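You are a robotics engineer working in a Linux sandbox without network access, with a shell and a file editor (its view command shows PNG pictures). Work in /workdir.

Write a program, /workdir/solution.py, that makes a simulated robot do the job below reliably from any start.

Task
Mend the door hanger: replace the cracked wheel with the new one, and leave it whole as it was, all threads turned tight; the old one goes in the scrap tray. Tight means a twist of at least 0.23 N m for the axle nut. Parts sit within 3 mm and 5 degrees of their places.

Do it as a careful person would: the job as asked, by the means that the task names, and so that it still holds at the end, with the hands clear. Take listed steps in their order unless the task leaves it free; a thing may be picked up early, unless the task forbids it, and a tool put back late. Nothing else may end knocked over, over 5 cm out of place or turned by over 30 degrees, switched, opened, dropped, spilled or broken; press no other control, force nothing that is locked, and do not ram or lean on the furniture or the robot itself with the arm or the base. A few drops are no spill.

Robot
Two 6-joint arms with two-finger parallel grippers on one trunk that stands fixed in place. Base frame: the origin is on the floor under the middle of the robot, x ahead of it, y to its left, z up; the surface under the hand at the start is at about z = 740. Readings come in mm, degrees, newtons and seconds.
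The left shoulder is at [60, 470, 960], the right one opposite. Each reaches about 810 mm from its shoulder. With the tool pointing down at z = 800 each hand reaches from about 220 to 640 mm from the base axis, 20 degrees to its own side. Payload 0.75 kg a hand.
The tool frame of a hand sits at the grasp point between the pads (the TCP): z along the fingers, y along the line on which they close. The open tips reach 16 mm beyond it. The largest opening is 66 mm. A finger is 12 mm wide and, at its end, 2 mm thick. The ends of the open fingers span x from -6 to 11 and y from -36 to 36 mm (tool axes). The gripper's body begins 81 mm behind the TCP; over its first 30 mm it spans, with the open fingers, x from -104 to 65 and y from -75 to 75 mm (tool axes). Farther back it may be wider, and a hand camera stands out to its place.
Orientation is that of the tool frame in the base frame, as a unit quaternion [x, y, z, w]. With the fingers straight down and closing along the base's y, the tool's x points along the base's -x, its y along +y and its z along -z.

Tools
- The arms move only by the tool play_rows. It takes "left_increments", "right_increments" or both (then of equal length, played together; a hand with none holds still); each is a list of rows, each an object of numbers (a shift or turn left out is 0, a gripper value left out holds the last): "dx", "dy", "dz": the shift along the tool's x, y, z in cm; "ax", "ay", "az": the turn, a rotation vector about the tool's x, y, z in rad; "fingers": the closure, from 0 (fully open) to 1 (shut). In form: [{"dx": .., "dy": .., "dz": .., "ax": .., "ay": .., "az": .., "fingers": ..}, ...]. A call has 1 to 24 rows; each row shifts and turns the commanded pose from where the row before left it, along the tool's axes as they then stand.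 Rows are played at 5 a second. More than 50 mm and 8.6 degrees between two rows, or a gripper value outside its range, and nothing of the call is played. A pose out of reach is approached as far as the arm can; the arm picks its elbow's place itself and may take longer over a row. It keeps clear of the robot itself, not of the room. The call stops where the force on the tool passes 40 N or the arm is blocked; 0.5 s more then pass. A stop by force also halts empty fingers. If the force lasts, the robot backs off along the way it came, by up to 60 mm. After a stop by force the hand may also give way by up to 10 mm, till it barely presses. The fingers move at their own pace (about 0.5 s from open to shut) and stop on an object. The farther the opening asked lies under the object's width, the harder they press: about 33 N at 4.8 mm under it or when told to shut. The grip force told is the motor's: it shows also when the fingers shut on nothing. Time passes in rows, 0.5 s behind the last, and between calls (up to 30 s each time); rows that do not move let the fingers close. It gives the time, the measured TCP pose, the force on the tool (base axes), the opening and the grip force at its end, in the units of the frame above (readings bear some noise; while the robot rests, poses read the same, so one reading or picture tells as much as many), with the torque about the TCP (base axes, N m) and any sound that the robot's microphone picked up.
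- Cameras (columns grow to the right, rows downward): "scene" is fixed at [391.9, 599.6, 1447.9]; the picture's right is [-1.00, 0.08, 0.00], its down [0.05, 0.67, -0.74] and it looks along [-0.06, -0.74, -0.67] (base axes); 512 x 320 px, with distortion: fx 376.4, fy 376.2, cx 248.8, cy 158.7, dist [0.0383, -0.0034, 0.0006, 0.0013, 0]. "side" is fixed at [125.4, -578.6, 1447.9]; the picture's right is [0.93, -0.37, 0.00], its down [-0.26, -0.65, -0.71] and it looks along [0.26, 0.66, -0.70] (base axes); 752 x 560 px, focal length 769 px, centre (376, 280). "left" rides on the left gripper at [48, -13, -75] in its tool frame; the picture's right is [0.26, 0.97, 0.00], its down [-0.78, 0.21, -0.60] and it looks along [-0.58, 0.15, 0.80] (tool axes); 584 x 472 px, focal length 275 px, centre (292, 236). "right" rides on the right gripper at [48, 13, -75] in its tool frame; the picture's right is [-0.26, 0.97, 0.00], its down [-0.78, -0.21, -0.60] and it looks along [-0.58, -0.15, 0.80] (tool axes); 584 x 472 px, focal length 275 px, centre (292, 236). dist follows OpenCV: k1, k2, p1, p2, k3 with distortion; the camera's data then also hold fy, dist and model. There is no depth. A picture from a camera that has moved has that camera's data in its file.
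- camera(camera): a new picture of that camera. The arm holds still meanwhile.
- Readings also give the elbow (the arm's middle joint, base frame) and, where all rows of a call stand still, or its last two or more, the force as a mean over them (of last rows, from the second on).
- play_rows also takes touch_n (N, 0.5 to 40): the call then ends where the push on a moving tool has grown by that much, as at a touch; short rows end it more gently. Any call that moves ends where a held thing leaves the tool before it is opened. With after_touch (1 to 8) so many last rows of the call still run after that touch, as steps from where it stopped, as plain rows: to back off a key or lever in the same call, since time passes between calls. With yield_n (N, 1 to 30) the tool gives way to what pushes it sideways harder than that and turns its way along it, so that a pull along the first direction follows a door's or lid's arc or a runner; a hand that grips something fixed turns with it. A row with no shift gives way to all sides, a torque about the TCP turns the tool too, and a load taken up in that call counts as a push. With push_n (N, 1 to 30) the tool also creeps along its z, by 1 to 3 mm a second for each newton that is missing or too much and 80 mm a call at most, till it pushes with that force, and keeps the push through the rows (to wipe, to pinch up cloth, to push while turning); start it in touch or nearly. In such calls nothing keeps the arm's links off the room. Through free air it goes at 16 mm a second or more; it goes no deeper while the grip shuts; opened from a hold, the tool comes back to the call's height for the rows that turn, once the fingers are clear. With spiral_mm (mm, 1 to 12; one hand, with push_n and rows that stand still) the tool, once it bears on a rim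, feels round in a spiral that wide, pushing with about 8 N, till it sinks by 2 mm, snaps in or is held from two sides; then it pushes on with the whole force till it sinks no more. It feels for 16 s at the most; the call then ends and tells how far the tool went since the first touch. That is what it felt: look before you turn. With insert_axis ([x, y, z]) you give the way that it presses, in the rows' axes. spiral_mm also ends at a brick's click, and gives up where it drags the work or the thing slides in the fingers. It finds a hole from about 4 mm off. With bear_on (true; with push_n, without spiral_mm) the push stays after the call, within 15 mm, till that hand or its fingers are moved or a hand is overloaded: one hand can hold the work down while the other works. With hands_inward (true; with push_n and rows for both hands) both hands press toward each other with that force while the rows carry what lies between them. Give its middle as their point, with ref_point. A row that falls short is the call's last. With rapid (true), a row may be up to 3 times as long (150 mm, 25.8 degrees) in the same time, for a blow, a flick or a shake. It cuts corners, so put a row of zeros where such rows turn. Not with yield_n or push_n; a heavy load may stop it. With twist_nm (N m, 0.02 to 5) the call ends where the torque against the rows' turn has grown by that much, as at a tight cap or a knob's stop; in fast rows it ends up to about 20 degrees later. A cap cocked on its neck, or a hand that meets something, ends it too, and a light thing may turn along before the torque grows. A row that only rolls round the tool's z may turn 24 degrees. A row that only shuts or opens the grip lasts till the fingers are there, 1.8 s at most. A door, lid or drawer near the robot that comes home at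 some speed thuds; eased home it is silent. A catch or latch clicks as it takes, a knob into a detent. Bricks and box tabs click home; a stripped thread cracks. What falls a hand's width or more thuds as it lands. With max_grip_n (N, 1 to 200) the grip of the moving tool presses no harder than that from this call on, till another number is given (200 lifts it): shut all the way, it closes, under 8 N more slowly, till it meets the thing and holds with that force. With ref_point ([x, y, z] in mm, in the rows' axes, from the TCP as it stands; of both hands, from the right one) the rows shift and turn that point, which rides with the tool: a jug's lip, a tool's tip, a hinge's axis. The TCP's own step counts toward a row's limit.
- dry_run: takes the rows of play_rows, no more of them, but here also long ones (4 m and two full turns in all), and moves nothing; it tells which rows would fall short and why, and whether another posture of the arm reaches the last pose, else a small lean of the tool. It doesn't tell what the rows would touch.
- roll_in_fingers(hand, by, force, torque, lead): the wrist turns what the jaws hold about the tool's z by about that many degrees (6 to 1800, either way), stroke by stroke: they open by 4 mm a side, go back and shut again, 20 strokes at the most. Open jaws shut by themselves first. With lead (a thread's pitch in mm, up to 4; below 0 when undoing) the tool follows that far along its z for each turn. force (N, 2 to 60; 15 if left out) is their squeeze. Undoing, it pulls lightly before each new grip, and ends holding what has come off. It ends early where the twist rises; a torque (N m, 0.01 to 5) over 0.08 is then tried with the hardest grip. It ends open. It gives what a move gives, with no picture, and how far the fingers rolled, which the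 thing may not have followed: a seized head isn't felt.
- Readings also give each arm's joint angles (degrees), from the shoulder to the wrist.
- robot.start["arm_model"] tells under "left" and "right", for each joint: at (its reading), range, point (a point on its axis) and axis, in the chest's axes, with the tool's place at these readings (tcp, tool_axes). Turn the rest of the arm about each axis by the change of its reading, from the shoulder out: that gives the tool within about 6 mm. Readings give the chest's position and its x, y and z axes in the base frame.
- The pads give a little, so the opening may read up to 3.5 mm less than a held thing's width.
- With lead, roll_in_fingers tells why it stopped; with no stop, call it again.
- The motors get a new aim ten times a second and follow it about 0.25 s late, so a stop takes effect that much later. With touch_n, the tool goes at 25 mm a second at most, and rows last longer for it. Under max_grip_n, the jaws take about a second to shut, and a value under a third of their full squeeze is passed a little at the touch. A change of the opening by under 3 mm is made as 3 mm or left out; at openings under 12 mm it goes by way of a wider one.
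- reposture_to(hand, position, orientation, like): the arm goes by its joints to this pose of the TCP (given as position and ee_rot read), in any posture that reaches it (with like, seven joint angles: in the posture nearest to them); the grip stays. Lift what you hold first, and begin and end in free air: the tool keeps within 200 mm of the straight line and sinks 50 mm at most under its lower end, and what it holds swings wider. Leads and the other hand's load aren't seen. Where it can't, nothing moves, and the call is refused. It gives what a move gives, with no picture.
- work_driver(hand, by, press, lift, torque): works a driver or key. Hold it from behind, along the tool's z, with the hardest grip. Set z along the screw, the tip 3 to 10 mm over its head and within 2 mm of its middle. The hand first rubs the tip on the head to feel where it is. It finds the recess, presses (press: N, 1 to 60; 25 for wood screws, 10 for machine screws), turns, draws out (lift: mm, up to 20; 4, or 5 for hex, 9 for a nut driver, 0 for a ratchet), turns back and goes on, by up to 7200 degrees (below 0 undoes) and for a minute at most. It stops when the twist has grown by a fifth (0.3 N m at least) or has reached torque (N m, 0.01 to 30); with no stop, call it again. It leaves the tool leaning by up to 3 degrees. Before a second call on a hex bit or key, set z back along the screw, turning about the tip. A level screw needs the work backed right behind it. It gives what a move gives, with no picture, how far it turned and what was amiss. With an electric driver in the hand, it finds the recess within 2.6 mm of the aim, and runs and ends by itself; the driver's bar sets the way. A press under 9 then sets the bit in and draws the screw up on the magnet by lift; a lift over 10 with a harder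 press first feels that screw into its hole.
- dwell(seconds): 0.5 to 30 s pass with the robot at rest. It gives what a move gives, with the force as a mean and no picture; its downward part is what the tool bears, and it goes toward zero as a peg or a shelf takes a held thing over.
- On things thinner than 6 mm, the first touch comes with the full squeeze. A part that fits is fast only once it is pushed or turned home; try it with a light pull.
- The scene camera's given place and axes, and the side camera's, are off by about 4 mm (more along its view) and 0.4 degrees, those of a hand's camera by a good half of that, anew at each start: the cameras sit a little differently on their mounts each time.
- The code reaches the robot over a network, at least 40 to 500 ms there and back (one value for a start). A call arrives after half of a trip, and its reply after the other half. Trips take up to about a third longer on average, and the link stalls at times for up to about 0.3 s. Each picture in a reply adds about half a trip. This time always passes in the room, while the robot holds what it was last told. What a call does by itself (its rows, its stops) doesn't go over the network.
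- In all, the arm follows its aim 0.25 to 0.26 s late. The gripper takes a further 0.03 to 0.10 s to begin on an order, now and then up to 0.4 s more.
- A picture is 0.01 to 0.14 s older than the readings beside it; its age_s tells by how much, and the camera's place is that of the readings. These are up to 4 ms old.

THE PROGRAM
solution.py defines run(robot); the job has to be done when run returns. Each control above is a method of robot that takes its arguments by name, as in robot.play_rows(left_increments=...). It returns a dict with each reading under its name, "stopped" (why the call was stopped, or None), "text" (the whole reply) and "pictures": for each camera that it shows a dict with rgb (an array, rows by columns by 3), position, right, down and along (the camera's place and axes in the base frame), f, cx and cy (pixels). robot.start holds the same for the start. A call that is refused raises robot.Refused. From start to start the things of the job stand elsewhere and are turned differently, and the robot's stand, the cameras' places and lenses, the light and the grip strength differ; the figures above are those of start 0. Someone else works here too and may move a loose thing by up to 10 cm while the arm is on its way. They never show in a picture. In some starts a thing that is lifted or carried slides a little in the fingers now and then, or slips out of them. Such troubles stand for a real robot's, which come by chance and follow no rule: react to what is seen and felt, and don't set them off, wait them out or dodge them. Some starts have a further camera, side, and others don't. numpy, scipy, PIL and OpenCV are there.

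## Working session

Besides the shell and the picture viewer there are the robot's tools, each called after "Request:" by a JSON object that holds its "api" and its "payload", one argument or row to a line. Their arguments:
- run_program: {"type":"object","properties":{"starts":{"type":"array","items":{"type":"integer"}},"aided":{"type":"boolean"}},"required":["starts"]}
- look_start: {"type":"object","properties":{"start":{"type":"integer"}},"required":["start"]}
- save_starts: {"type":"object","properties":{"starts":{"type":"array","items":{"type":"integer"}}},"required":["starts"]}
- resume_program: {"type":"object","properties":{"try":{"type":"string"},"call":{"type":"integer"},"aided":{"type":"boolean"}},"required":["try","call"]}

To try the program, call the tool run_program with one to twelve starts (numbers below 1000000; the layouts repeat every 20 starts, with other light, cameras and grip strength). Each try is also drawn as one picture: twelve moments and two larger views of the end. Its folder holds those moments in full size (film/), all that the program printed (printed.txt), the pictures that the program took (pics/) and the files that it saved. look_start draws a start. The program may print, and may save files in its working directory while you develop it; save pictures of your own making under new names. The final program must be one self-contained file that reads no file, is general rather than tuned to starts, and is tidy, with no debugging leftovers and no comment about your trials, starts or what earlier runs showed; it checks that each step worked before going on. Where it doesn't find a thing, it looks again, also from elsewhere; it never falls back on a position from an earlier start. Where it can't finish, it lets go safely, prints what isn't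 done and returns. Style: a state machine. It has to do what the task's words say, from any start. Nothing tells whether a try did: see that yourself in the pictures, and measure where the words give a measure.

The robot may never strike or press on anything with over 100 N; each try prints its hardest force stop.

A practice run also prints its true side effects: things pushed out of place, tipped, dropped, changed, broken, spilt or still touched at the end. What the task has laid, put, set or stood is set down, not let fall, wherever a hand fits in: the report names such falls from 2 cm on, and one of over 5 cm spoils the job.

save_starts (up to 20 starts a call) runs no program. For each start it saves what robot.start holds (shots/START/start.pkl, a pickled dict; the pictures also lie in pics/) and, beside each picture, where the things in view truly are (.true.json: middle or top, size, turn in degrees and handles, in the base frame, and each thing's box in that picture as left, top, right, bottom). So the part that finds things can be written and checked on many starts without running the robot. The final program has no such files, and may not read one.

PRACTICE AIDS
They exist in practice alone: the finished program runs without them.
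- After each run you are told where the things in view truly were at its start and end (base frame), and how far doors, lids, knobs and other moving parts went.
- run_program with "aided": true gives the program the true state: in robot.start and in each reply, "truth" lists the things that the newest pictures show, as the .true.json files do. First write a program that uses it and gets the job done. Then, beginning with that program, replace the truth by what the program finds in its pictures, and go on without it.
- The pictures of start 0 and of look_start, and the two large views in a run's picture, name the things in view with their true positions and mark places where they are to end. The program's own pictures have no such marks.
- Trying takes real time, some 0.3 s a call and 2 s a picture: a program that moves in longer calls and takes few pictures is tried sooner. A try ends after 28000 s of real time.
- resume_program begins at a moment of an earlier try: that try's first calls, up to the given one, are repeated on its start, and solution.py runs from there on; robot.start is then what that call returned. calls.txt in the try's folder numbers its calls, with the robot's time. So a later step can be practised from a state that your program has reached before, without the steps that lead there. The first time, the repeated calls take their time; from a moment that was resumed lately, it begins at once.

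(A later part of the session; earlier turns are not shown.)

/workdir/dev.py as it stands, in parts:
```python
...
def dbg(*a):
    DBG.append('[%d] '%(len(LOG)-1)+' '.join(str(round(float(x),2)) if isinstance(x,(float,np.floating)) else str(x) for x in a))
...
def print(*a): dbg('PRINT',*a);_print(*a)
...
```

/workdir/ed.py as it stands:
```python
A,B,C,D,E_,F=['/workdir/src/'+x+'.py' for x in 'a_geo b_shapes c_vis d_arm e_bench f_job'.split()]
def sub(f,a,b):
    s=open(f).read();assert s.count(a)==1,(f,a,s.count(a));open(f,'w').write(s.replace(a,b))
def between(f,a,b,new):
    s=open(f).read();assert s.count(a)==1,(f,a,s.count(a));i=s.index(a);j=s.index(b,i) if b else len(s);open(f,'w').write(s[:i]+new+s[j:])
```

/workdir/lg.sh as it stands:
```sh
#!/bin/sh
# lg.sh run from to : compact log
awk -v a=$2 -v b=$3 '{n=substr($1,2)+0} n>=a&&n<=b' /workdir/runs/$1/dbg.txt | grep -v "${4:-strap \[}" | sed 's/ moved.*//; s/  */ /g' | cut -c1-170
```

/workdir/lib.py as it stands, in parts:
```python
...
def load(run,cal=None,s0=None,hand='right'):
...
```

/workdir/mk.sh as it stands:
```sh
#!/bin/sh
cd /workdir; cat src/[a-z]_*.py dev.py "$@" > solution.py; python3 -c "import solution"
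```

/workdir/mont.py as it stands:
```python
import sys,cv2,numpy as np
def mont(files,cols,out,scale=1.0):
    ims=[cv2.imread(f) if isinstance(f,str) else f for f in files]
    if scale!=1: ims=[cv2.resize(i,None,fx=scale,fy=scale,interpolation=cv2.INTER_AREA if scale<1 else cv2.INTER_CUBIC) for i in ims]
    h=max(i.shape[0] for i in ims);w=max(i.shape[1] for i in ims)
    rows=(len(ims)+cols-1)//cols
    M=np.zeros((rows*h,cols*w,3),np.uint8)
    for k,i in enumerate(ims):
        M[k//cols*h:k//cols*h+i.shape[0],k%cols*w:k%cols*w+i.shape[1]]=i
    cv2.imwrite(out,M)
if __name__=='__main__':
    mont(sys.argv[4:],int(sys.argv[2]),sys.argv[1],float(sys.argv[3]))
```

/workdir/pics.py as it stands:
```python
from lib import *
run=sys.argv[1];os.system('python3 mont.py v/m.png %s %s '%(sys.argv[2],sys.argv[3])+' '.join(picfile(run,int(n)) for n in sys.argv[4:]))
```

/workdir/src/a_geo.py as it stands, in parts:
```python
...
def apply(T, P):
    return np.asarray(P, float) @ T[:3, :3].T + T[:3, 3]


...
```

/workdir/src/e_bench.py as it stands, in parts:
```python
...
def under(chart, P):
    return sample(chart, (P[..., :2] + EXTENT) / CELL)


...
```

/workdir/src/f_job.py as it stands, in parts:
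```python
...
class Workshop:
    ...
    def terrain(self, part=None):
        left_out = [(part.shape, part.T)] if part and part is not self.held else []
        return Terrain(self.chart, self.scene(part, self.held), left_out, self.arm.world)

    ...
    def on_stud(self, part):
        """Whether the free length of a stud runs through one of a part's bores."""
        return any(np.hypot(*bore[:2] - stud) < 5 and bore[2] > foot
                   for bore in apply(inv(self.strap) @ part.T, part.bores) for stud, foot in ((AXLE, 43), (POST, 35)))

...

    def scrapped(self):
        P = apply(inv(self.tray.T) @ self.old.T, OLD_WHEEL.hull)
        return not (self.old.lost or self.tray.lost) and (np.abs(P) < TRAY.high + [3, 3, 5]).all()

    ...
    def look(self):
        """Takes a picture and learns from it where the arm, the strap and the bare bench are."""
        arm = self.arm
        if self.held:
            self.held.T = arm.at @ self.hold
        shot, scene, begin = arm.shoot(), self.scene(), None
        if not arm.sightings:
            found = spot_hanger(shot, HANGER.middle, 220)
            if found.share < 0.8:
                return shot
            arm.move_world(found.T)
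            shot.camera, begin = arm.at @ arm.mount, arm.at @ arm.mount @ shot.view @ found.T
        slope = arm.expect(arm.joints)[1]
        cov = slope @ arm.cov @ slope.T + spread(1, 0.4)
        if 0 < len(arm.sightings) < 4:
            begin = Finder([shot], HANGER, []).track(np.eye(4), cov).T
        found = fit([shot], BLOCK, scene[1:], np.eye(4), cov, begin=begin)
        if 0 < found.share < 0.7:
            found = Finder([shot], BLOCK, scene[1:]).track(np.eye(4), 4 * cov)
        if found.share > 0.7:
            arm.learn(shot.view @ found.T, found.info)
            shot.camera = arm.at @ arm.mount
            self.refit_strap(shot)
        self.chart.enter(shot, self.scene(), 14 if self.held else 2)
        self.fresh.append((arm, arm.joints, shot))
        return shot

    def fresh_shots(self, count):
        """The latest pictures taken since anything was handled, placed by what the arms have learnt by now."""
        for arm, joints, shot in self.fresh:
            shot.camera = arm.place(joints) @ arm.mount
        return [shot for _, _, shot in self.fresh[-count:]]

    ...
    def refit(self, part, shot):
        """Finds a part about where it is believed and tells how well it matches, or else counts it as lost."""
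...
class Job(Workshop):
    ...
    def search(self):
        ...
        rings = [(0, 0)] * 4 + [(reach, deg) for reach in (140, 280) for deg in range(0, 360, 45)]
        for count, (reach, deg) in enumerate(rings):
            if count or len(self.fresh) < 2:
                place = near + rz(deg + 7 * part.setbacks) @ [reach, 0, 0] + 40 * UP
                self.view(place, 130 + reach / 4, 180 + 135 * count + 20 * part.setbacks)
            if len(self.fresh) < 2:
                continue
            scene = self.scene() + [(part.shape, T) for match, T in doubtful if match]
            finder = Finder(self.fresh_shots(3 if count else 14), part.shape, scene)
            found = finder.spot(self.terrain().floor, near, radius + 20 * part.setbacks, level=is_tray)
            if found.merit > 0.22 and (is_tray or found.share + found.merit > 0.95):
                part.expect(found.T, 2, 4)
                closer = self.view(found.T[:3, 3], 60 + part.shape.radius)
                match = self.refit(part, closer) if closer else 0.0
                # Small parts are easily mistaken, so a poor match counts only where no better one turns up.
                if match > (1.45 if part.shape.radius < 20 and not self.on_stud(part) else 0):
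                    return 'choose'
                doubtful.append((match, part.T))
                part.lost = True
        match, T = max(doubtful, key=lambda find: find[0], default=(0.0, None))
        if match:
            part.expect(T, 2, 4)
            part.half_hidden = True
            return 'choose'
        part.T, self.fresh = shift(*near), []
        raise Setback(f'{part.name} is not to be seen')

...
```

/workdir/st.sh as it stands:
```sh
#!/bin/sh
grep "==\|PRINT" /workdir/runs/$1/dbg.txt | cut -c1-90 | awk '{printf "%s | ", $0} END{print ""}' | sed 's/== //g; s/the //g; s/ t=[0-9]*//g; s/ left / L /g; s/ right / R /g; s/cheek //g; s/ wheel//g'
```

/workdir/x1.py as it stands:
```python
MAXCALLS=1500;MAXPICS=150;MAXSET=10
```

```bash
cd /workdir && python3 - <<'EOF'
from ed import *
sub(F,"""                match = self.refit(part, closer) if closer else 0.0
                # Small parts are easily mistaken, so a poor match counts only where no better one turns up.
                if match > (1.45 if part.shape.radius < 20 and not self.on_stud(part) else 0):
                    return 'choose'
                doubtful.append((match, part.T))
                part.lost = True
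        match, T = max(doubtful, key=lambda find: find[0], default=(0.0, None))
        if match:
""","""                match = self.refit(part, closer) if closer else 0.0
                match *= 1 if is_tray or self.could_get_there(part, near) else -1
                # Small parts are easily mistaken, so a poor match counts only where no better one turns up.
                if match > (1.45 if part.shape.radius < 20 and not self.on_stud(part) else 0):
                    return 'choose'
                doubtful.append((match, part.T))
                part.lost = True
        match, T = max(doubtful, key=lambda find: find[0], default=(0.0, None))
        if match > 0:
""")
sub(F,"""    def scrapped(self):
""","""    def could_get_there(self, part, start):
        \"\"\"A part may fall onto strange things close by, but what lies on them far away is a look-alike.\"\"\"
        feet = apply(part.T, part.shape.feet)
        gap = (feet[:, 2] - under(self.terrain(part).solid, feet)).min()
        return gap < 7 or np.hypot(*(part.T[:3, 3] - start)[:2]) < 140

    def scrapped(self):
""")
sub(F,"        self.fresh.append((arm, arm.joints, shot))\n","        self.fresh = self.fresh[-11:] + [(arm, arm.joints, shot)]\n")
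sub(F,"self.fresh_shots(3 if count else 14)","self.fresh_shots(3 if count else len(self.fresh))")
EOF
./mk.sh x1.py; echo ok
```

```text
ok
```

Request:
{"api": "run_program", "payload": {
  "starts": [103,117,133,140,141,142,145,148],
  "aided": true
}}

```text
start 103: the program ran to its end; ended at 1211 s after 544 calls; force stops 0; side effects: none; picture: runs/033_start103/film.png
truly, at the start (base frame, mm): new wheel middle [416.0, -343.0, 751.0], turned -125.0 degrees; cheek plate middle [520.0, -127.0, 818.0], turned -90.0 degrees; axle nut middle [520.0, -95.0, 826.0], turned -90.0 degrees; axle nut middle [520.0, -159.0, 826.0], turned -90.0 degrees; cracked wheel middle [520.0, -95.0, 794.0], turned -90.0 degrees; scrap top [334.0, 152.0, 744.0], turned -71.0 degrees; scrap tray middle [334.0, 152.0, 754.0], turned -71.0 degrees; slide bar middle [385.0, -665.0, 748.0], turned -85.0 degrees; star knob middle [390.0, 299.0, 754.0], turned 0.0 degrees; thumb nut middle [317.0, 292.0, 749.0], turned 0.0 degrees; hanger strap middle [520.0, -43.0, 801.0], turned -90.0 degrees; brass liner middle [470.0, 309.0, 762.0], turned 0.0 degrees; combination spanner middle [417.0, -112.0, 757.0], turned -64.0 degrees; spanner rest middle [416.0, -113.0, 747.0], turned -64.0 degrees; drill bushing middle [530.0, 309.0, 763.0], turned 0.0 degrees; thick washer middle [320.0, 355.0, 744.0], turned 0.0 degrees
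truly, at the end (base frame, mm): new wheel middle [520.0, -95.0, 794.0], turned 159.0 degrees; cheek plate middle [520.0, -127.0, 818.0], turned -90.0 degrees; axle nut middle [521.0, -95.0, 826.0], turned 136.0 degrees; axle nut middle [521.0, -159.0, 826.0], turned 14.0 degrees; cracked wheel middle [335.0, 151.0, 755.0], turned -78.0 degrees; scrap top [334.0, 151.0, 744.0], turned -71.0 degrees; star knob middle [390.0, 379.0, 754.0], turned 0.0 degrees; thick washer middle [320.0, 355.0, 744.0], turned 0.0 degrees; thick washer middle [320.0, 415.0, 744.0], turned 0.0 degrees; thumb nut middle [317.0, 292.0, 749.0], turned 0.0 degrees; star knob middle [390.0, 299.0, 754.0], turned 0.0 degrees; nylon liner middle [398.0, -420.0, 748.0], turned -115.0 degrees; keeper bar middle [355.0, 495.0, 751.0], turned -78.0 degrees; brass liner middle [470.0, 371.0, 762.0], turned 0.0 degrees; rubber buffer middle [340.0, -520.0, 749.0], turned 0.0 degrees; brass liner middle [470.0, 309.0, 762.0], turned 0.0 degrees
The hanger is mended.
calls 545 pics 64 real 1180 wait 1055 undone 0

start 117: the program ran to its end; ended at 1163 s after 554 calls; force stops 0; side effects: none; picture: runs/033_start117/film.png
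truly, at the start (base frame, mm): new wheel middle [379.0, -395.0, 751.0], turned -42.0 degrees; cheek plate middle [470.0, -177.0, 818.0], turned -90.0 degrees; axle nut middle [470.0, -145.0, 826.0], turned -90.0 degrees; axle nut middle [470.0, -209.0, 826.0], turned -90.0 degrees; cracked wheel middle [470.0, -145.0, 794.0], turned -90.0 degrees; scrap top [400.0, 140.0, 744.0], turned -62.0 degrees; combination spanner middle [353.0, -180.0, 757.0], turned -65.0 degrees; scrap tray middle [400.0, 140.0, 754.0], turned -62.0 degrees; spanner rest middle [353.0, -180.0, 747.0], turned -65.0 degrees; star knob middle [340.0, 249.0, 754.0], turned 0.0 degrees; hanger strap middle [470.0, -93.0, 801.0], turned -90.0 degrees; brass liner middle [420.0, 259.0, 762.0], turned 0.0 degrees; thumb nut middle [267.0, 242.0, 749.0], turned 0.0 degrees; drill bushing middle [480.0, 259.0, 763.0], turned 0.0 degrees; brass liner middle [420.0, 321.0, 762.0], turned 0.0 degrees; star knob middle [340.0, 329.0, 754.0], turned 0.0 degrees
truly, at the end (base frame, mm): new wheel middle [471.0, -144.0, 794.0], turned -38.0 degrees; cheek plate middle [471.0, -177.0, 818.0], turned -91.0 degrees; axle nut middle [471.0, -145.0, 826.0], turned 135.0 degrees; axle nut middle [471.0, -209.0, 826.0], turned 76.0 degrees; cracked wheel middle [400.0, 141.0, 755.0], turned 3.0 degrees; scrap top [400.0, 140.0, 744.0], turned -62.0 degrees; star knob middle [340.0, 329.0, 754.0], turned 0.0 degrees; keeper bar middle [305.0, 445.0, 751.0], turned -78.0 degrees; thick washer middle [270.0, 365.0, 744.0], turned 0.0 degrees; brass liner middle [420.0, 321.0, 762.0], turned 0.0 degrees; thick washer middle [270.0, 305.0, 744.0], turned 0.0 degrees; nylon liner middle [348.0, -470.0, 748.0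], turned -115.0 degrees; star knob middle [340.0, 249.0, 754.0], turned 0.0 degrees; thumb nut middle [267.0, 242.0, 749.0], turned 0.0 degrees; brass liner middle [420.0, 259.0, 762.0], turned 0.0 degrees; drill bushing middle [480.0, 321.0, 763.0], turned 0.0 degrees
Setback in pick: stopped in row 6 (right hand): the held thing left the tool; the commanded pose is now the measured one
The hanger is mended.
calls 555 pics 59 real 1157 wait 1060 undone 0

start 133: the program ran to its end; ended at 1269 s after 605 calls; force stops 0; side effects: none; picture: runs/033_start133/film.png
truly, at the start (base frame, mm): new wheel middle [442.0, -184.0, 751.0], turned -95.0 degrees; cheek plate middle [470.0, 23.0, 818.0], turned -90.0 degrees; axle nut middle [470.0, 55.0, 826.0], turned -90.0 degrees; axle nut middle [470.0, -9.0, 826.0], turned -90.0 degrees; cracked wheel middle [470.0, 55.0, 794.0], turned -90.0 degrees; scrap top [344.0, 332.0, 744.0], turned -91.0 degrees; drill bushing middle [480.0, 459.0, 763.0], turned 0.0 degrees; brass liner middle [420.0, 459.0, 762.0], turned 0.0 degrees; stop pin middle [540.0, 459.0, 772.0], turned 0.0 degrees; drill bushing middle [480.0, 521.0, 763.0], turned 0.0 degrees; brass liner middle [420.0, 521.0, 762.0], turned 0.0 degrees; star knob middle [340.0, 449.0, 754.0], turned 0.0 degrees; bushing holder middle [480.0, 490.0, 752.0], turned -90.0 degrees; stop pin middle [540.0, 521.0, 772.0], turned 0.0 degrees; scrap tray middle [344.0, 332.0, 754.0], turned -91.0 degrees; combination spanner middle [315.0, 49.0, 757.0], turned -104.0 degrees
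truly, at the end (base frame, mm): new wheel middle [471.0, 55.0, 794.0], turned -159.0 degrees; cheek plate middle [471.0, 23.0, 818.0], turned -90.0 degrees; axle nut middle [471.0, 55.0, 826.0], turned 77.0 degrees; axle nut middle [471.0, -9.0, 826.0], turned -59.0 degrees; cracked wheel middle [341.0, 331.0, 755.0], turned -90.0 degrees; scrap top [341.0, 330.0, 744.0], turned -91.0 degrees; rubber buffer middle [290.0, -370.0, 749.0], turned 0.0 degrees; star knob middle [340.0, 449.0, 754.0], turned 0.0 degrees; nylon liner middle [360.0, -345.0, 748.0], turned -75.0 degrees; thumb nut middle [267.0, 442.0, 749.0], turned 0.0 degrees; scrap tray middle [341.0, 330.0, 754.0], turned -91.0 degrees; brass liner middle [420.0, 459.0, 762.0], turned 0.0 degrees; nylon liner middle [348.0, -270.0, 748.0], turned -115.0 degrees; slide bar middle [335.0, -515.0, 748.0], turned -85.0 degrees; star knob middle [340.0, 529.0, 754.0], turned 0.0 degrees; thick washer middle [270.0, 505.0, 744.0], turned 0.0 degrees
Setback in unscrew: stopped in row 6 (right hand): the held thing left the tool; the commanded pose is now the measured one
Setback in fit: the new wheel sticks above its seat
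Setback in fit: the new wheel sticks above its seat
Setback in screw: the fingers did not close on the post's nut
The hanger is mended.
calls 606 pics 56 real 1259 wait 1152 undone 0

start 140: the program ran to its end; ended at 1003 s after 484 calls; force stops 0; side effects: none; picture: runs/033_start140/film.png
truly, at the start (base frame, mm): new wheel middle [397.0, -204.0, 751.0], turned 19.0 degrees; brass collar middle [470.0, -145.0, 809.0], turned -90.0 degrees; cheek plate middle [470.0, -177.0, 818.0], turned -90.0 degrees; axle nut middle [470.0, -145.0, 826.0], turned -90.0 degrees; axle nut middle [470.0, -209.0, 826.0], turned -90.0 degrees; cracked wheel middle [470.0, -145.0, 794.0], turned -90.0 degrees; scrap top [355.0, 138.0, 744.0], turned -96.0 degrees; combination spanner middle [283.0, -180.0, 757.0], turned -88.0 degrees; hanger strap middle [470.0, -93.0, 801.0], turned -90.0 degrees; spanner rest middle [283.0, -180.0, 747.0], turned -88.0 degrees; scrap tray middle [355.0, 138.0, 754.0], turned -96.0 degrees; thumb nut middle [267.0, 242.0, 749.0], turned 0.0 degrees; star knob middle [340.0, 249.0, 754.0], turned 0.0 degrees; brass liner middle [420.0, 259.0, 762.0], turned 0.0 degrees; nylon liner middle [348.0, -470.0, 748.0], turned -115.0 degrees; leaflet middle [692.0, -88.0, 873.0], turned -106.0 degrees
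truly, at the end (base frame, mm): new wheel middle [471.0, -145.0, 794.0], turned 16.0 degrees; brass collar middle [471.0, -145.0, 809.0], turned -86.0 degrees; cheek plate middle [471.0, -178.0, 818.0], turned -91.0 degrees; axle nut middle [471.0, -145.0, 826.0], turned 14.0 degrees; axle nut middle [471.0, -209.0, 826.0], turned 78.0 degrees; cracked wheel middle [354.0, 139.0, 755.0], turned -86.0 degrees; scrap top [355.0, 139.0, 744.0], turned -96.0 degrees; star knob middle [340.0, 329.0, 754.0], turned 0.0 degrees; keeper bar middle [305.0, 445.0, 751.0], turned -78.0 degrees; thick washer middle [270.0, 365.0, 744.0], turned 0.0 degrees; thick washer middle [270.0, 305.0, 744.0], turned 0.0 degrees; brass liner middle [420.0, 321.0, 762.0], turned 0.0 degrees; nylon liner middle [348.0, -470.0, 748.0], turned -115.0 degrees; star knob middle [340.0, 249.0, 754.0], turned 0.0 degrees; thumb nut middle [267.0, 242.0, 749.0], turned 0.0 degrees; brass liner middle [420.0, 259.0, 762.0], turned 0.0 degrees
Setback in carry: stopped in row 13 (right hand): the held thing left the tool; the commanded pose is now the measured one
The hanger is mended.
calls 485 pics 55 real 1046 wait 947 undone 0

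start 141: the program ran to its end; ended at 1221 s after 542 calls; force stops 1, the hardest at 40 N; side effects: none; picture: runs/033_start141/film.png
truly, at the start (base frame, mm): new wheel middle [310.0, -262.0, 751.0], turned -91.0 degrees; cheek plate middle [470.0, -77.0, 818.0], turned -90.0 degrees; axle nut middle [470.0, -45.0, 826.0], turned -90.0 degrees; axle nut middle [470.0, -109.0, 826.0], turned -90.0 degrees; cracked wheel middle [470.0, -45.0, 794.0], turned -90.0 degrees; scrap top [326.0, 188.0, 744.0], turned -117.0 degrees; slide bar middle [335.0, -615.0, 748.0], turned -85.0 degrees; scrap tray middle [326.0, 188.0, 754.0], turned -117.0 degrees; star knob middle [340.0, 349.0, 754.0], turned 0.0 degrees; thumb nut middle [267.0, 342.0, 749.0], turned 0.0 degrees; rubber buffer middle [290.0, -470.0, 749.0], turned 0.0 degrees; hanger strap middle [470.0, 7.0, 801.0], turned -90.0 degrees; brass liner middle [420.0, 359.0, 762.0], turned 0.0 degrees; combination spanner middle [354.0, -53.0, 757.0], turned -87.0 degrees; nylon liner middle [360.0, -445.0, 748.0], turned -75.0 degrees; spanner rest middle [354.0, -53.0, 747.0], turned -87.0 degrees
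truly, at the end (base frame, mm): new wheel middle [471.0, -44.0, 794.0], turned 113.0 degrees; cheek plate middle [472.0, -77.0, 818.0], turned -90.0 degrees; axle nut middle [471.0, -45.0, 826.0], turned 1.0 degrees; axle nut middle [472.0, -109.0, 826.0], turned 75.0 degrees; cracked wheel middle [329.0, 184.0, 755.0], turned 160.0 degrees; scrap top [329.0, 185.0, 744.0], turned -117.0 degrees; star knob middle [340.0, 349.0, 754.0], turned 0.0 degrees; star knob middle [340.0, 429.0, 754.0], turned 0.0 degrees; thumb nut middle [267.0, 342.0, 749.0], turned 0.0 degrees; thick washer middle [270.0, 405.0, 744.0], turned 0.0 degrees; brass liner middle [420.0, 359.0, 762.0], turned 0.0 degrees; nylon liner middle [348.0, -370.0, 748.0], turned -115.0 degrees; brass liner middle [420.0, 421.0, 762.0], turned 0.0 degrees; thick washer middle [270.0, 465.0, 744.0], turned 0.0 degrees; rubber buffer middle [290.0, -470.0, 749.0], turned 0.0 degrees; nylon liner middle [360.0, -445.0, 748.0], turned -75.0 degrees
Setback in start_nut: stopped in row 3 (right hand): the force on the tool passed its limit at 40 N (the readings are from after the stop); the commanded pose is now the measured one
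The hanger is mended.
calls 543 pics 56 real 1186 wait 1073 undone 0

start 142: the program ran to its end; ended at 1279 s after 562 calls; force stops 0; side effects: none; picture: runs/033_start142/film.png
truly, at the start (base frame, mm): new wheel middle [418.0, -280.0, 751.0], turned -167.0 degrees; cheek plate middle [470.0, -77.0, 818.0], turned -90.0 degrees; axle nut middle [470.0, -45.0, 826.0], turned -90.0 degrees; axle nut middle [470.0, -109.0, 826.0], turned -90.0 degrees; cracked wheel middle [470.0, -45.0, 794.0], turned -90.0 degrees; scrap top [358.0, 241.0, 744.0], turned -79.0 degrees; scrap tray middle [358.0, 241.0, 754.0], turned -79.0 degrees; hanger strap middle [470.0, 7.0, 801.0], turned -90.0 degrees; brass liner middle [420.0, 359.0, 762.0], turned 0.0 degrees; star knob middle [340.0, 349.0, 754.0], turned 0.0 degrees; drill bushing middle [480.0, 359.0, 763.0], turned 0.0 degrees; thumb nut middle [267.0, 342.0, 749.0], turned 0.0 degrees; combination spanner middle [315.0, -94.0, 757.0], turned -109.0 degrees; spanner rest middle [315.0, -94.0, 747.0], turned -109.0 degrees; bushing holder middle [480.0, 390.0, 752.0], turned -90.0 degrees; brass liner middle [420.0, 421.0, 762.0], turned 0.0 degrees
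truly, at the end (base frame, mm): new wheel middle [469.0, -45.0, 794.0], turned -135.0 degrees; cheek plate middle [468.0, -77.0, 818.0], turned -91.0 degrees; axle nut middle [469.0, -45.0, 826.0], turned 61.0 degrees; axle nut middle [468.0, -109.0, 826.0], turned 13.0 degrees; cracked wheel middle [358.0, 237.0, 755.0], turned -59.0 degrees; scrap top [359.0, 235.0, 744.0], turned -78.0 degrees; star knob middle [340.0, 349.0, 754.0], turned 0.0 degrees; thumb nut middle [267.0, 342.0, 749.0], turned 0.0 degrees; star knob middle [340.0, 429.0, 754.0], turned 0.0 degrees; thick washer middle [270.0, 405.0, 744.0], turned 0.0 degrees; nylon liner middle [348.0, -370.0, 748.0], turned -115.0 degrees; brass liner middle [420.0, 359.0, 762.0], turned 0.0 degrees; brass liner middle [420.0, 421.0, 762.0], turned 0.0 degrees; rubber buffer middle [290.0, -470.0, 749.0], turned 0.0 degrees; nylon liner middle [360.0, -445.0, 748.0], turned -75.0 degrees; thick washer middle [270.0, 465.0, 744.0], turned 0.0 degrees
The hanger is mended.
calls 563 pics 51 real 1256 wait 1163 undone 0

start 145: the program ran to its end; ended at 1446 s after 659 calls; force stops 0; side effects: none; picture: runs/033_start145/film.png
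truly, at the start (base frame, mm): new wheel middle [560.0, -69.0, 751.0], turned -178.0 degrees; brass collar middle [470.0, -45.0, 809.0], turned -90.0 degrees; cheek plate middle [470.0, -77.0, 818.0], turned -90.0 degrees; axle nut middle [470.0, -45.0, 826.0], turned -90.0 degrees; axle nut middle [470.0, -109.0, 826.0], turned -90.0 degrees; cracked wheel middle [470.0, -45.0, 794.0], turned -90.0 degrees; scrap top [356.0, 138.0, 744.0], turned -114.0 degrees; scrap tray middle [356.0, 138.0, 754.0], turned -114.0 degrees; hanger strap middle [470.0, 7.0, 801.0], turned -90.0 degrees; combination spanner middle [314.0, -70.0, 757.0], turned -90.0 degrees; spanner rest middle [314.0, -70.0, 747.0], turned -90.0 degrees; star knob middle [340.0, 349.0, 754.0], turned 0.0 degrees; thumb nut middle [267.0, 342.0, 749.0], turned 0.0 degrees; nylon liner middle [348.0, -370.0, 748.0], turned -115.0 degrees; bolt guide middle [480.0, -360.0, 751.0], turned -84.0 degrees; brass liner middle [420.0, 359.0, 762.0], turned 0.0 degrees
truly, at the end (base frame, mm): new wheel middle [469.0, -45.0, 794.0], turned 174.0 degrees; brass collar middle [469.0, -45.0, 809.0], turned -77.0 degrees; cheek plate middle [468.0, -77.0, 818.0], turned -91.0 degrees; axle nut middle [469.0, -45.0, 826.0], turned -169.0 degrees; axle nut middle [468.0, -109.0, 826.0], turned 135.0 degrees; cracked wheel middle [356.0, 136.0, 755.0], turned -90.0 degrees; scrap top [356.0, 138.0, 744.0], turned -114.0 degrees; star knob middle [340.0, 349.0, 754.0], turned 0.0 degrees; star knob middle [340.0, 429.0, 754.0], turned 0.0 degrees; nylon liner middle [348.0, -370.0, 748.0], turned -115.0 degrees; thumb nut middle [267.0, 342.0, 749.0], turned 0.0 degrees; rubber buffer middle [290.0, -470.0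, 749.0], turned 0.0 degrees; thick washer middle [270.0, 405.0, 744.0], turned 0.0 degrees; nylon liner middle [360.0, -445.0, 748.0], turned -75.0 degrees; brass liner middle [420.0, 359.0, 762.0], turned 0.0 degrees; brass liner middle [420.0, 421.0, 762.0], turned 0.0 degrees
Setback in carry: there is no place for the axle nut
Setback in carry: there is no place for the axle nut
Setback in carry: there is no place for the axle nut
Setback in carry: there is no place for the axle nut
Setback in carry: there is no place for the axle nut
Setback in carry: there is no place for the axle nut
The hanger is mended.
calls 660 pics 84 real 1430 wait 1315 undone 0

start 148: the program ran to its end; ended at 1221 s after 507 calls; force stops 0; side effects: none; picture: runs/033_start148/film.png
truly, at the start (base frame, mm): new wheel middle [460.0, -281.0, 751.0], turned 172.0 degrees; brass collar middle [520.0, -95.0, 809.0], turned -90.0 degrees; cheek plate middle [520.0, -127.0, 818.0], turned -90.0 degrees; axle nut middle [520.0, -95.0, 826.0], turned -90.0 degrees; axle nut middle [520.0, -159.0, 826.0], turned -90.0 degrees; cracked wheel middle [520.0, -95.0, 794.0], turned -90.0 degrees; scrap top [345.0, 119.0, 744.0], turned -87.0 degrees; scrap tray middle [345.0, 119.0, 754.0], turned -87.0 degrees; nylon liner middle [398.0, -420.0, 748.0], turned -115.0 degrees; bolt guide middle [530.0, -410.0, 751.0], turned -84.0 degrees; combination spanner middle [355.0, -134.0, 757.0], turned -72.0 degrees; spanner rest middle [355.0, -134.0, 747.0], turned -72.0 degrees; thumb nut middle [317.0, 292.0, 749.0], turned 0.0 degrees; bolt guide middle [540.0, -475.0, 751.0], turned -94.0 degrees; star knob middle [390.0, 299.0, 754.0], turned 0.0 degrees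; nylon liner middle [410.0, -495.0, 748.0], turned -75.0 degrees
truly, at the end (base frame, mm): new wheel middle [519.0, -96.0, 794.0], turned 50.0 degrees; brass collar middle [519.0, -96.0, 809.0], turned -98.0 degrees; cheek plate middle [518.0, -127.0, 818.0], turned -90.0 degrees; axle nut middle [519.0, -95.0, 826.0], turned -164.0 degrees; axle nut middle [518.0, -159.0, 826.0], turned 77.0 degrees; cracked wheel middle [346.0, 118.0, 755.0], turned -115.0 degrees; scrap top [345.0, 119.0, 744.0], turned -87.0 degrees; star knob middle [390.0, 379.0, 754.0], turned 0.0 degrees; thick washer middle [320.0, 355.0, 744.0], turned 0.0 degrees; thick washer middle [320.0, 415.0, 744.0], turned 0.0 degrees; thumb nut middle [317.0, 292.0, 749.0], turned 0.0 degrees; star knob middle [390.0, 299.0, 754.0], turned 0.0 degrees; nylon liner middle [398.0, -420.0, 748.0], turned -115.0 degrees; keeper bar middle [355.0, 495.0, 751.0], turned -78.0 degrees; rubber buffer middle [340.0, -520.0, 749.0], turned 0.0 degrees; brass liner middle [470.0, 371.0, 762.0], turned 0.0 degrees
The hanger is mended.
calls 508 pics 58 real 1183 wait 1083 undone 0
```

```bash
cd /workdir && for r in 141 142; do echo == $r; ./st.sh 033_start$r; done; grep -n "roll" runs/033_start142/dbg.txt | awk '$8>0.1' | sed 's/  */ /g' | cut -d: -f2 | cut -c1-100 | tail -32
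```

```text
== 141
[0] survey None None R | [29] search new None R | [38] search scrap tray None R | [41] unscrew axle nut bench L | [104] carry axle nut bench R | [108] set_down axle nut bench R | [111] confirm axle nut bench R | [115] unscrew post's nut bench R | [175] carry post's nut bench R | [179] set_down post's nut bench R | [182] confirm post's nut bench R | [186] pick plate bench R | [199] carry plate bench R | [202] set_down plate bench R | [205] confirm plate bench R | [208] pick collar bench R | [215] carry collar bench R | [218] set_down collar bench R | [221] confirm collar bench R | [225] pick cracked tray R | [235] carry cracked tray L | [238] set_down cracked tray L | [242] confirm cracked tray L | [245] pick new seat L | [254] carry new seat R | [258] fit new seat R | [264] confirm new seat R | [268] pick collar seat R | [275] carry collar seat R | [278] fit collar seat R | [284] confirm collar seat R | [288] pick plate seat R | [297] carry plate seat R | [300] fit plate seat R | [311] confirm plate seat R | [315] pick axle nut seat R | [323] carry axle nut seat R | [326] fit axle nut seat R | [333] start_nut axle nut seat R | [335] PRINT Setback in start_nut: stopped in row 3 (right hand): force on tool pas | [335] recover axle nut seat R | [336] carry axle nut seat R | [338] fit axle nut seat R | [345] start_nut axle nut seat R | [348] confirm axle nut seat R | [352] screw axle nut seat R | [436] confirm axle nut seat R | [439] pick post's nut seat R | [448] carry post's nut seat R | [451] fit post's nut seat R | [457] start_nut post's nut seat R | [461] confirm post's nut seat R | [465] screw post's nut seat R | [531] confirm post's nut seat R | [534] inspect None seat R | [540] finish None seat L | [542] PRINT The hanger is mended. | [542] PRINT calls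 543 pics 56 real 1186 wait 1073 undone 0 | 
== 142
[0] survey None None R | [27] search new None R | [29] search scrap tray None R | [32] unscrew post's nut bench L | [92] carry post's nut bench R | [94] set_down post's nut bench R | [97] confirm post's nut bench R | [101] unscrew axle nut bench R | [161] carry axle nut bench R | [165] set_down axle nut bench R | [168] confirm axle nut bench R | [172] pick plate bench R | [181] carry plate bench R | [183] set_down plate bench R | [187] confirm plate bench R | [191] pick collar bench R | [198] carry collar bench R | [201] set_down collar bench R | [204] confirm collar bench R | [208] pick cracked tray R | [218] carry cracked tray L | [223] set_down cracked tray L | [226] confirm cracked tray L | [229] pick new seat L | [239] carry new seat R | [242] fit new seat R | [254] confirm new seat R | [257] pick collar seat R | [267] carry collar seat R | [270] fit collar seat R | [277] confirm collar seat R | [280] pick plate seat R | [289] carry plate seat R | [292] fit plate seat R | [298] confirm plate seat R | [301] pick axle nut seat R | [308] carry axle nut seat R | [311] fit axle nut seat R | [319] start_nut axle nut seat R | [322] confirm axle nut seat R | [325] screw axle nut seat R | [433] confirm axle nut seat R | [436] pick post's nut seat R | [443] carry post's nut seat R | [446] fit post's nut seat R | [450] start_nut post's nut seat R | [454] confirm post's nut seat R | [457] screw post's nut seat R | [551] confirm post's nut seat R | [554] inspect None seat R | [560] finish None seat L | [562] PRINT The hanger is mended. | [562] PRINT calls 563 pics 51 real 1256 wait 1163 undone 0 | 
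[487] roll 300.0 twist 132.1 torque 0.04 w 34.2 [ -0.59 -62.88 111.37] F [ 7.9 7.6 -3.2]
[492] roll -300.61 twist -167.19 torque 0.02 w 16.2 [ -2.47 -64.6 104.17] F [-2.4 -2.8 -0.1]
[494] roll 300.0 twist 131.4 torque 0.0 w 34.2 [ -2.15 -65.72 104.55] F [-4.5 -3.7 -2.7]
[498] roll -301.5 twist -166.71 torque 0.11 w 16.2 [ -1.24 -64.54 98.39] F [3.49 2.87 1.76]
[501] roll 300.0 twist 132.4 torque 0.05 w 34.2 [ -0.35 -61.94 112.09] F [ 1.4 0.1 -5.1]
[507] roll -2.5 twist 131.2 torque 0.07 w 16.2 [ -2.35 -64.11 99.45] F [10.3 9.6 3.5]
[508] roll -2.5 twist 128.79 torque 0.03 w 16.2 [ -2.28 -64.28 99.46] F [6.8 6.4 2.1]
[509] roll -2.5 twist 126.28 torque 0.0 w 16.2 [ -2.38 -64.27 99.51] F [-7.9 -6.3 0.3]
[510] roll -2.5 twist 123.69 torque 0.09 w 16.2 [ -2.41 -64.25 99.5 ] F [-8.4 -7.1 0.6]
[511] roll -2.5 twist 121.21 torque 0.03 w 16.2 [ -2.44 -64.23 99.49] F [-7.8 -6.9 -0.4]
[514] roll 0.0 twist 120.61 torque 0.0 w 34.2 [ -1.77 -64.26 105.64] F [-1.11 -1.28 -6.22]
[519] roll -288.79 twist -48.52 torque 0.1 w 16.2 [ -1.17 -64.73 99.69] F [3.53 3.36 0.95]
[522] roll -2.5 twist -49.49 torque 0.23 w 16.2 [ -1.28 -64.62 99.65] F [6. 3.9 1.9]
[523] roll -2.5 twist -51.31 torque 0.3 w 16.3 [ -1.4 -64.86 99.51] F [ 0.7 2.2 -0.1]
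[524] roll -2.5 twist -53.91 torque 0.36 w 16.3 [ -1.43 -64.91 99.49] F [5. 4.1 1.5]
[525] roll -2.5 twist -56.4 torque 0.37 w 16.7 [ -1.58 -64.86 99.46] F [-3.9 -5. -0.7]
[526] roll -2.5 twist -59.01 torque 0.33 w 16.7 [ -1.82 -64.55 99.42] F [-8.5 -8.5 0.2]
[530] roll -2.5 twist -55.61 torque 0.28 w 16.3 [ -1.99 -64.54 99.19] F [-9.2 -8.5 -0.8]
[531] roll -2.5 twist -57.9 torque 0.34 w 16.5 [ -1.75 -64.44 99.08] F [11.2 8.7 3.4]
[532] roll -2.5 twist -60.6 torque 0.3 w 16.8 [ -2.21 -64.32 99.02] F [5.9 4. 1.8]
[533] roll -2.5 twist -62.89 torque 0.38 w 17.0 [ -2.34 -64.23 98.93] F [7.3 6.9 3. ]
[534] roll -2.5 twist -65.72 torque 0.34 w 17.2 [ -2.54 -64.24 99.23] F [5.3 6.9 2.2]
[538] roll -2.5 twist -56.9 torque 0.33 w 16.3 [ -1.59 -64.98 99.61] F [-0.2 -1.2 1.4]
[539] roll -2.5 twist -59.71 torque 0.35 w 16.7 [ -1.6 -64.72 99.55] F [2.2 1.9 0.5]
[540] roll -2.5 twist -61.99 torque 0.4 w 16.8 [ -1.67 -64.61 99.56] F [ 1.2 -0.9 1. ]
[541] roll -2.5 twist -64.51 torque 0.32 w 17.2 [ -1.81 -64.54 99.54] F [ 0.8 -0.9 0.6]
[542] roll -2.5 twist -67.19 torque 0.36 w 17.3 [ -2.06 -64.37 99.51] F [-1.3 -0.7 0.9]
[546] roll -2.5 twist -57.41 torque 0.28 w 16.3 [ -0.95 -64.63 100.15] F [2.4 1. 0.9]
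[547] roll -2.5 twist -59.8 torque 0.33 w 16.7 [ -1.02 -64.54 100.09] F [3.4 2.1 0.9]
[548] roll -2.5 twist -62.2 torque 0.33 w 16.8 [ -1.08 -64.51 100.08] F [2.8 1.3 1.5]
[549] roll -2.5 twist -64.81 torque 0.34 w 17.0 [ -1.32 -64.47 100.06] F [ 3.5 0.9 -0.1]
[550] roll -2.5 twist -67.5 torque 0.35 w 17.3 [ -1.57 -64.31 100.03] F [-1.4 -0.3 0.8]
```

```bash
cd /workdir && ./st.sh 033_start145; ./st.sh 033_start133
```

```text
[0] survey None None R | [27] search new None R | [29] search scrap tray None R | [31] unscrew axle nut bench R | [107] carry axle nut bench R | [117] PRINT Setback in carry: there is no place for axle nut | [117] recover axle nut bench R | [118] carry axle nut bench R | [130] PRINT Setback in carry: there is no place for axle nut | [130] recover axle nut bench R | [131] carry axle nut bench R | [143] PRINT Setback in carry: there is no place for axle nut | [143] recover axle nut bench R | [144] carry axle nut bench R | [156] PRINT Setback in carry: there is no place for axle nut | [156] recover axle nut bench R | [157] carry axle nut bench R | [169] PRINT Setback in carry: there is no place for axle nut | [169] recover axle nut bench R | [170] carry axle nut bench R | [182] PRINT Setback in carry: there is no place for axle nut | [182] recover axle nut bench R | [183] carry axle nut bench R | [193] set_down axle nut bench R | [196] confirm axle nut bench R | [200] unscrew post's nut bench R | [259] carry post's nut bench R | [263] set_down post's nut bench R | [266] confirm post's nut bench R | [270] pick plate bench R | [278] carry plate bench R | [280] set_down plate bench R | [283] confirm plate bench R | [287] pick collar bench R | [294] carry collar bench R | [297] set_down collar bench R | [300] confirm collar bench R | [304] pick cracked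 tray R | [315] carry cracked tray L | [318] set_down cracked tray L | [321] confirm cracked tray L | [324] pick new seat L | [333] carry new seat R | [336] fit new seat R | [344] confirm new seat R | [348] pick collar seat R | [355] carry collar seat R | [358] fit collar seat R | [371] confirm collar seat R | [374] pick plate seat R | [382] carry plate seat R | [385] fit plate seat R | [399] confirm plate seat R | [403] pick axle nut seat R | [413] carry axle nut seat R | [416] fit axle nut seat R | [420] start_nut axle nut seat R | [423] confirm axle nut seat R | [427] screw axle nut seat R | [567] confirm axle nut seat R | [571] pick post's nut seat R | [584] carry post's nut seat R | [587] fit post's nut seat R | [590] start_nut post's nut seat R | [593] confirm post's nut seat R | [596] screw post's nut seat R | [651] confirm post's nut seat R | [654] inspect None seat R | [658] finish None seat R | [659] PRINT The hanger is mended. | [659] PRINT calls 660 pics 84 real 1430 wait 1315 undone 0 | 
[0] survey None None R | [27] search new None L | [31] search scrap tray None R | [34] unscrew axle nut bench L | [90] carry axle nut bench L | [92] set_down axle nut bench L | [96] confirm axle nut bench L | [99] unscrew post's nut bench L | [120] PRINT Setback in unscrew: stopped in row 6 (right hand): held thing L too | [120] recover post's nut bench R | [120] unscrew post's nut bench R | [174] carry post's nut bench R | [178] set_down post's nut bench R | [181] confirm post's nut bench R | [184] pick plate bench R | [194] carry plate bench L | [197] set_down plate bench L | [200] confirm plate bench L | [203] pick collar bench L | [211] carry collar bench L | [213] set_down collar bench L | [216] confirm collar bench L | [220] pick cracked tray L | [229] carry cracked tray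 L | [232] set_down cracked tray L | [235] confirm cracked tray L | [238] pick new seat L | [250] carry new seat R | [257] fit new seat R | [265] PRINT Setback in fit: new sticks above its seat | [265] recover new seat R | [267] carry new seat R | [270] fit new seat R | [283] PRINT Setback in fit: new sticks above its seat | [283] recover new seat R | [285] carry new seat R | [288] fit new seat R | [299] confirm new seat R | [302] pick collar seat R | [314] carry collar seat L | [317] fit collar seat L | [333] confirm collar seat L | [336] pick plate seat L | [346] carry plate seat L | [349] fit plate seat L | [356] confirm plate seat L | [359] pick axle nut seat L | [366] carry axle nut seat L | [369] fit axle nut seat L | [375] start_nut axle nut seat L | [378] confirm axle nut seat L | [381] screw axle nut seat L | [465] confirm axle nut seat L | [469] pick post's nut seat L | [479] carry post's nut seat R | [483] fit post's nut seat R | [489] start_nut post's nut seat R | [493] confirm post's nut seat R | [496] screw post's nut seat R | [526] PRINT Setback in screw: fingers did not close on post's nut | [526] recover post's nut seat R | [526] screw post's nut seat R | [594] confirm post's nut seat R | [597] inspect None seat R | [603] finish None seat L | [605] PRINT The hanger is mended. | [605] PRINT calls 606 pics 56 real 1259 wait 1152 undone 0 | 
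```

```bash
cd /workdir; cat > tq.sh <<'EOF'
#!/bin/sh
# tq.sh run from to : rolls as call:deg/twist/torque/width
awk -v a=$2 -v b=$3 '{n=substr($1,2)+0} n>=a&&n<=b&&$2=="roll"&&$3<0{printf "%s%d/%.2f/%s ", ($3<-5?"\n"$1"BIG ":""),$5,$7,$9} n>=a&&n<=b&&$2=="grip"&&$3==0{printf "| "} END{print ""}' /workdir/runs/$1/dbg.txt
EOF
chmod +x tq.sh; echo 142; ./tq.sh 033_start142 325 433 | tail -4; grep -m1 "grip 0" runs/033_start142/dbg.txt; echo 141; ./tq.sh 033_start141 352 436 | tail -3; grep -m1 "grip 0" runs/033_start141/dbg.txt; echo 133;  ./tq.sh 033_start133 526 594 | tail -3; grep -m1 "grip 0" runs/033_start133/dbg.txt; echo 145; ./tq.sh 033_start145 427 567; grep -m1 "grip 0" runs/033_start145/dbg.txt
```

```text
142
[361]BIG -167/0.04/16.2 | 
[367]BIG -167/0.04/16.2 | 
[376]BIG -167/0.07/16.2 | 
[385]BIG 6/0.04/16.2 | 5/0.25/16.2 2/0.18/16.2 0/0.17/16.2 -2/0.25/16.2 -4/0.24/16.2 | -6/0.30/16.3 -8/0.29/16.3 -11/0.28/16.3 -13/0.35/16.3 -15/0.39/16.5 | -14/0.31/16.3 -16/0.38/16.7 -19/0.32/16.8 -21/0.34/17.2 -24/0.26/17.3 | -14/0.31/16.3 -16/0.37/16.7 -19/0.31/16.8 -21/0.40/17.2 -24/0.37/17.5 
[42]    grip 0 16.2 22.5
141
[411]BIG -167/0.01/16.0 | 
[417]BIG -167/0.04/16.0 | 
[429]BIG -13/0.12/16.0 | -14/0.32/16.0 -16/0.40/16.1 -19/0.42/16.2 
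[55]    grip 0 16.0 33.1
133
[564]BIG -167/0.09/16.0 | 
[575]BIG -167/0.05/16.0 | 
[585]BIG -20/0.05/16.3 | -20/0.33/16.3 -23/0.48/16.3 
[45]    grip 0 16.0 26.6
145
| 
[437]BIG -167/0.02/16.0 | 
[449]BIG -167/0.03/16.0 | 
[457]BIG -167/0.05/16.0 | 
[467]BIG -121/0.07/16.0 | -124/0.05/16.0 -126/0.02/16.0 -128/0.04/16.0 -131/0.06/16.0 -133/0.06/16.0 | 
[481]BIG -167/0.05/16.0 | 
[492]BIG 3/0.11/16.0 | 1/0.01/16.0 -1/0.09/16.0 -3/0.08/16.0 -6/0.06/16.0 -8/0.01/16.0 | 
[511]BIG -167/0.07/16.0 | 
[519]BIG 62/0.01/16.0 | 61/0.34/16.0 58/0.33/16.0 56/0.36/16.0 53/0.35/16.4 51/0.36/16.8 | 55/0.29/16.0 53/0.39/16.4 50/0.36/16.4 48/0.35/16.8 45/0.28/16.8 | 49/0.38/16.4 47/0.31/16.8 45/0.38/16.8 42/0.36/17.2 40/0.39/17.2 | 48/0.39/16.4 46/0.35/16.8 43/0.36/16.8 41/0.36/17.2 38/0.33/17.2 
[41]    grip 0 16.0 31.7
```

```bash
cd /workdir && ./lg.sh 033_start145 104 131 'strap \[\|learn'
```

```text
[104] go [ 2.62 -1.2 117.72] miss [-1.01 -2.01 -5.19 -0.39 0.22 -0.62] F [-10.12 -11.29 -4.64] w 16.0
[105] track cheek plate pic [15] share 0.85 merit 0.14 [ 2.84 -33.11 77.82] tilt 1.8 yaw 0.74 ERR [ 1.85 -1.11 -0.08] 0
[106] go [ 2.7 0.33 128.72] miss [ 0.37 0.28 4.29 0.09 -0.14 -0.08] F [-10.28 -10.11 -3.9 ] w 16.0
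[107] go [ 2.7 0.33 128.72] miss [-1.31 -0.89 -6.01 -0.29 0.36 -0.09] F [-13.18 -13.51 -4.44] w 16.0
[107] == carry the axle nut bench right t=269
[108] fly right [-79.7 -14.12 37.72] yaw -180.0 lean 2.3 slack 83.59 at [-79.86 -14.34 47.39]
[109] track axle nut pic [16] share 0.8 merit 0.51 [-81.49 -15.19 32.08] tilt 2.54 yaw 179.94 ERR [-0.49 4.81 -1.92] 4
[110] fly right [-76.27 9.56 39.6 ] yaw -179.71 lean 0.44 slack 55.14 at [-76.56 8.7 48.59]
[111] track axle nut pic [17] share 0.8 merit 0.56 [-79.35 8.31 31.84] tilt 1.0 yaw 179.6 ERR [-1.35 4.31 -3.16] 2
[112] fly right [-75.73 -36.46 40.85] yaw -179.45 lean 1.59 slack 86.23 at [-77.23 -35.7 49.56]
[113] track axle nut pic [18] share 0.62 merit 0.45 [-79.96 -35.95 30.82] tilt 1.99 yaw 179.28 ERR [-2.96 3.05 -5.18] 2
[114] fly right [ -79.16 -106.35 42.51] yaw -179.15 lean 3.59 slack 135.27 at [ -79.61 -104.73 53.6 ]
[115] track axle nut pic [19] share 0.56 merit 0.33 [ -82.27 -104.88 33.18] tilt 2.12 yaw 179.98 ERR [-4.27 3.12 -7.82] 3
[115] track axle nut pic [19] share 0.93 merit 0.54 [ -78.97 -106.62 39.63] tilt 2.91 yaw -178.87 ERR [-0.97 1.38 -1.37] 3
[116] fly right [ 1.11 -139.8 37.97] yaw -179.91 lean 2.14 slack 92.72 at [ 3.67 -139.21 46.26]
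[117] track axle nut pic [20] share 0.98 merit 0.59 [ 3.39 -139.31 32.67] tilt 0.28 yaw 179.79 ERR [-0.61 -0.31 -1.33] 0
[117] PRINT Setback in carry: there is no place for the axle nut
[117] == recover the axle nut bench right t=295
[118] go [ 4.34 -139.03 65.38] miss [-0.35 0.41 0.07 0.01 0.03 0.05] F [-2.11 -1.32 -7.01] w 16.0
[118] == carry the axle nut bench right t=297
[119] fly right [ 0.88 -139.72 37.71] yaw -179.83 lean 1.86 slack 95.7 at [ 0.97 -141.83 47.03]
[120] track axle nut pic [21] share 0.99 merit 0.59 [ 0.31 -142.11 33.41] tilt 0.41 yaw 179.91 ERR [ 0.31 -0.11 -0.59] 1
[121] go [ 1.26 -141.76 59.52] miss [ 0.21 0.52 1.16 -0.07 0.26 0.05] F [ 1.91 1.09 -6.52] w 16.0
[122] fly right [ -23.13 -139.71 37.64] yaw -179.87 lean 1.92 slack 115.5 at [ -23.68 -139.68 47.55]
[123] track axle nut pic [22] share 0.99 merit 0.59 [ -24.42 -139.93 34.15] tilt 0.28 yaw 179.85 ERR [-0.42 0.07 -0.85] 1
[124] fly right [ 0.85 -139.75 37.55] yaw -179.78 lean 1.92 slack 96.06 at [ 0.49 -138.46 45.98]
[125] track axle nut pic [23] share 1.0 merit 0.6 [ -0.31 -138.7 32.47] tilt 0.17 yaw 179.92 ERR [-0.31 0.3 -0.53] 0
[126] go [ 0.49 -138.48 59.39] miss [-1.66 -0.86 -2.81 -0.2 -0.04 -0.29] F [ 4.67 3.32 -5.15] w 16.0
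[127] fly right [ -23.16 -139.78 37.54] yaw -179.81 lean 1.86 slack 115.84 at [ -23.95 -141.43 44.98]
[128] track axle nut pic [24] share 0.98 merit 0.57 [ -24.85 -141.72 31.53] tilt 0.41 yaw -179.8 ERR [ 0.15 -0.72 -0.47] 0
[129] fly right [ 0.83 -139.78 37.48] yaw -179.79 lean 1.9 slack 96.11 at [ 0.36 -138.27 45.46]
[130] track axle nut pic [25] share 0.99 merit 0.6 [ -0.5 -138.44 31.83] tilt 0.05 yaw 179.62 ERR [-0.5 -0.44 -1.17] 0
[130] PRINT Setback in carry: there is no place for the axle nut
[130] == recover the axle nut bench right t=320
[131] go [ 0.38 -138.24 64.46] miss [-1.11 0.53 -0.56 0.07 0.06 -0.06] F [-2.13 -2.09 -6.63] w 16.0
[131] == carry the axle nut bench right t=322
```

```bash
cd /workdir && cat > t36.py <<'EOF'
import pickle,glob,numpy as np
out=[]
for f in sorted(glob.glob('runs/02[5-9]*/log.pkl')+glob.glob('runs/03*/log.pkl')):
    L=pickle.load(open(f,'rb'));d=open(f.replace('log.pkl','dbg.txt')).read()
    if 'is mended' not in d: continue
    T=[r['truth'] for n,k,r in L if r.get('truth')][-1]
    N=[t for t in T if t['name']=='axle nut'];P=[t for t in T if t['name']=='cheek plate']
    out.append(f.split('/')[1].replace('start','')+':'+','.join('%d%s'%(t['turn']%60 if 'turn' in t else -1,'f'*(t['tilt']>90)) for t in sorted(N,key=lambda t:-t['centre'][1])))
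print(N[0]);print(' '.join(out))
EOF
python3 t36.py; python3 pics.py 033_start145 2 1 21 22
```

```text
{'name': 'axle nut', 'centre': [519.0, -95.0, 826.0], 'size': [17.0, 20.0, 8.0], 'yaw': -164.0, 'tilt': 0, 'foot_top_z': [822.0, 830.0]}
025_15:-1,-1 025_3:-1,-1 025_4:-1,-1 025_5:-1,-1 028_0:-1,-1 028_10:-1,-1 028_11:-1,-1 028_12:-1,-1 028_14:-1,-1 028_2:-1,-1 028_6:-1,-1 028_8:-1,-1 028_9:-1,-1 029_13:-1,-1 029_16:-1,-1 029_17:-1,-1 029_18:-1,-1 029_19:-1,-1 029_4:-1,-1f 029_5:-1,-1 029_7:-1,-1 030_100:-1,-1 030_101:-1,-1 030_102:-1,-1 030_105:-1,-1 030_106:-1,-1 030_108:-1,-1 030_109:-1,-1 030_111:-1,-1 030_112:-1,-1 030_114:-1,-1 032_104:-1,-1 032_107:-1,-1 032_113:-1,-1 032_116:-1,-1 032_118:-1,-1 032_129:-1,-1 032_133:-1,-1 033_103:-1,-1 033_117:-1,-1 033_133:-1,-1 033_140:-1,-1 033_141:-1,-1 033_142:-1,-1 033_145:-1,-1 033_148:-1,-1
```

```bash
cd /workdir && sed -i "s/t\['turn'\]%60 if 'turn' in t else -1/t['yaw']%60/" t36.py && python3 t36.py | tail -1; cat pics.py; ls -t v | head -2
```

```text
025_15:6,17 025_3:15,14 025_4:15,13 025_5:14,14 028_0:15,16 028_10:15,15 028_11:16,16 028_12:14,18 028_14:15,15 028_2:15,15 028_6:14,16 028_8:17,17 028_9:15,17 029_13:17,15 029_16:18,16 029_17:15,15 029_18:18,16 029_19:16,17 029_4:4,39f 029_5:16,15 029_7:14,16 030_100:39,15 030_101:17,15 030_102:55,16 030_105:16,17 030_106:1,14 030_108:56,11 030_109:16,16 030_111:14,15 030_112:0,15 030_114:17,17 032_104:16,4 032_107:14,16 032_113:42,16 032_116:16,17 032_118:17,19 032_129:17,17 032_133:26,0 033_103:16,14 033_117:15,16 033_133:17,1 033_140:14,18 033_141:1,15 033_142:1,13 033_145:11,15 033_148:16,17
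from lib import *
run=sys.argv[1];os.system('python3 mont.py v/m.png %s %s '%(sys.argv[2],sys.argv[3])+' '.join(picfile(run,int(n)) for n in sys.argv[4:]))
m.png
b.png
```

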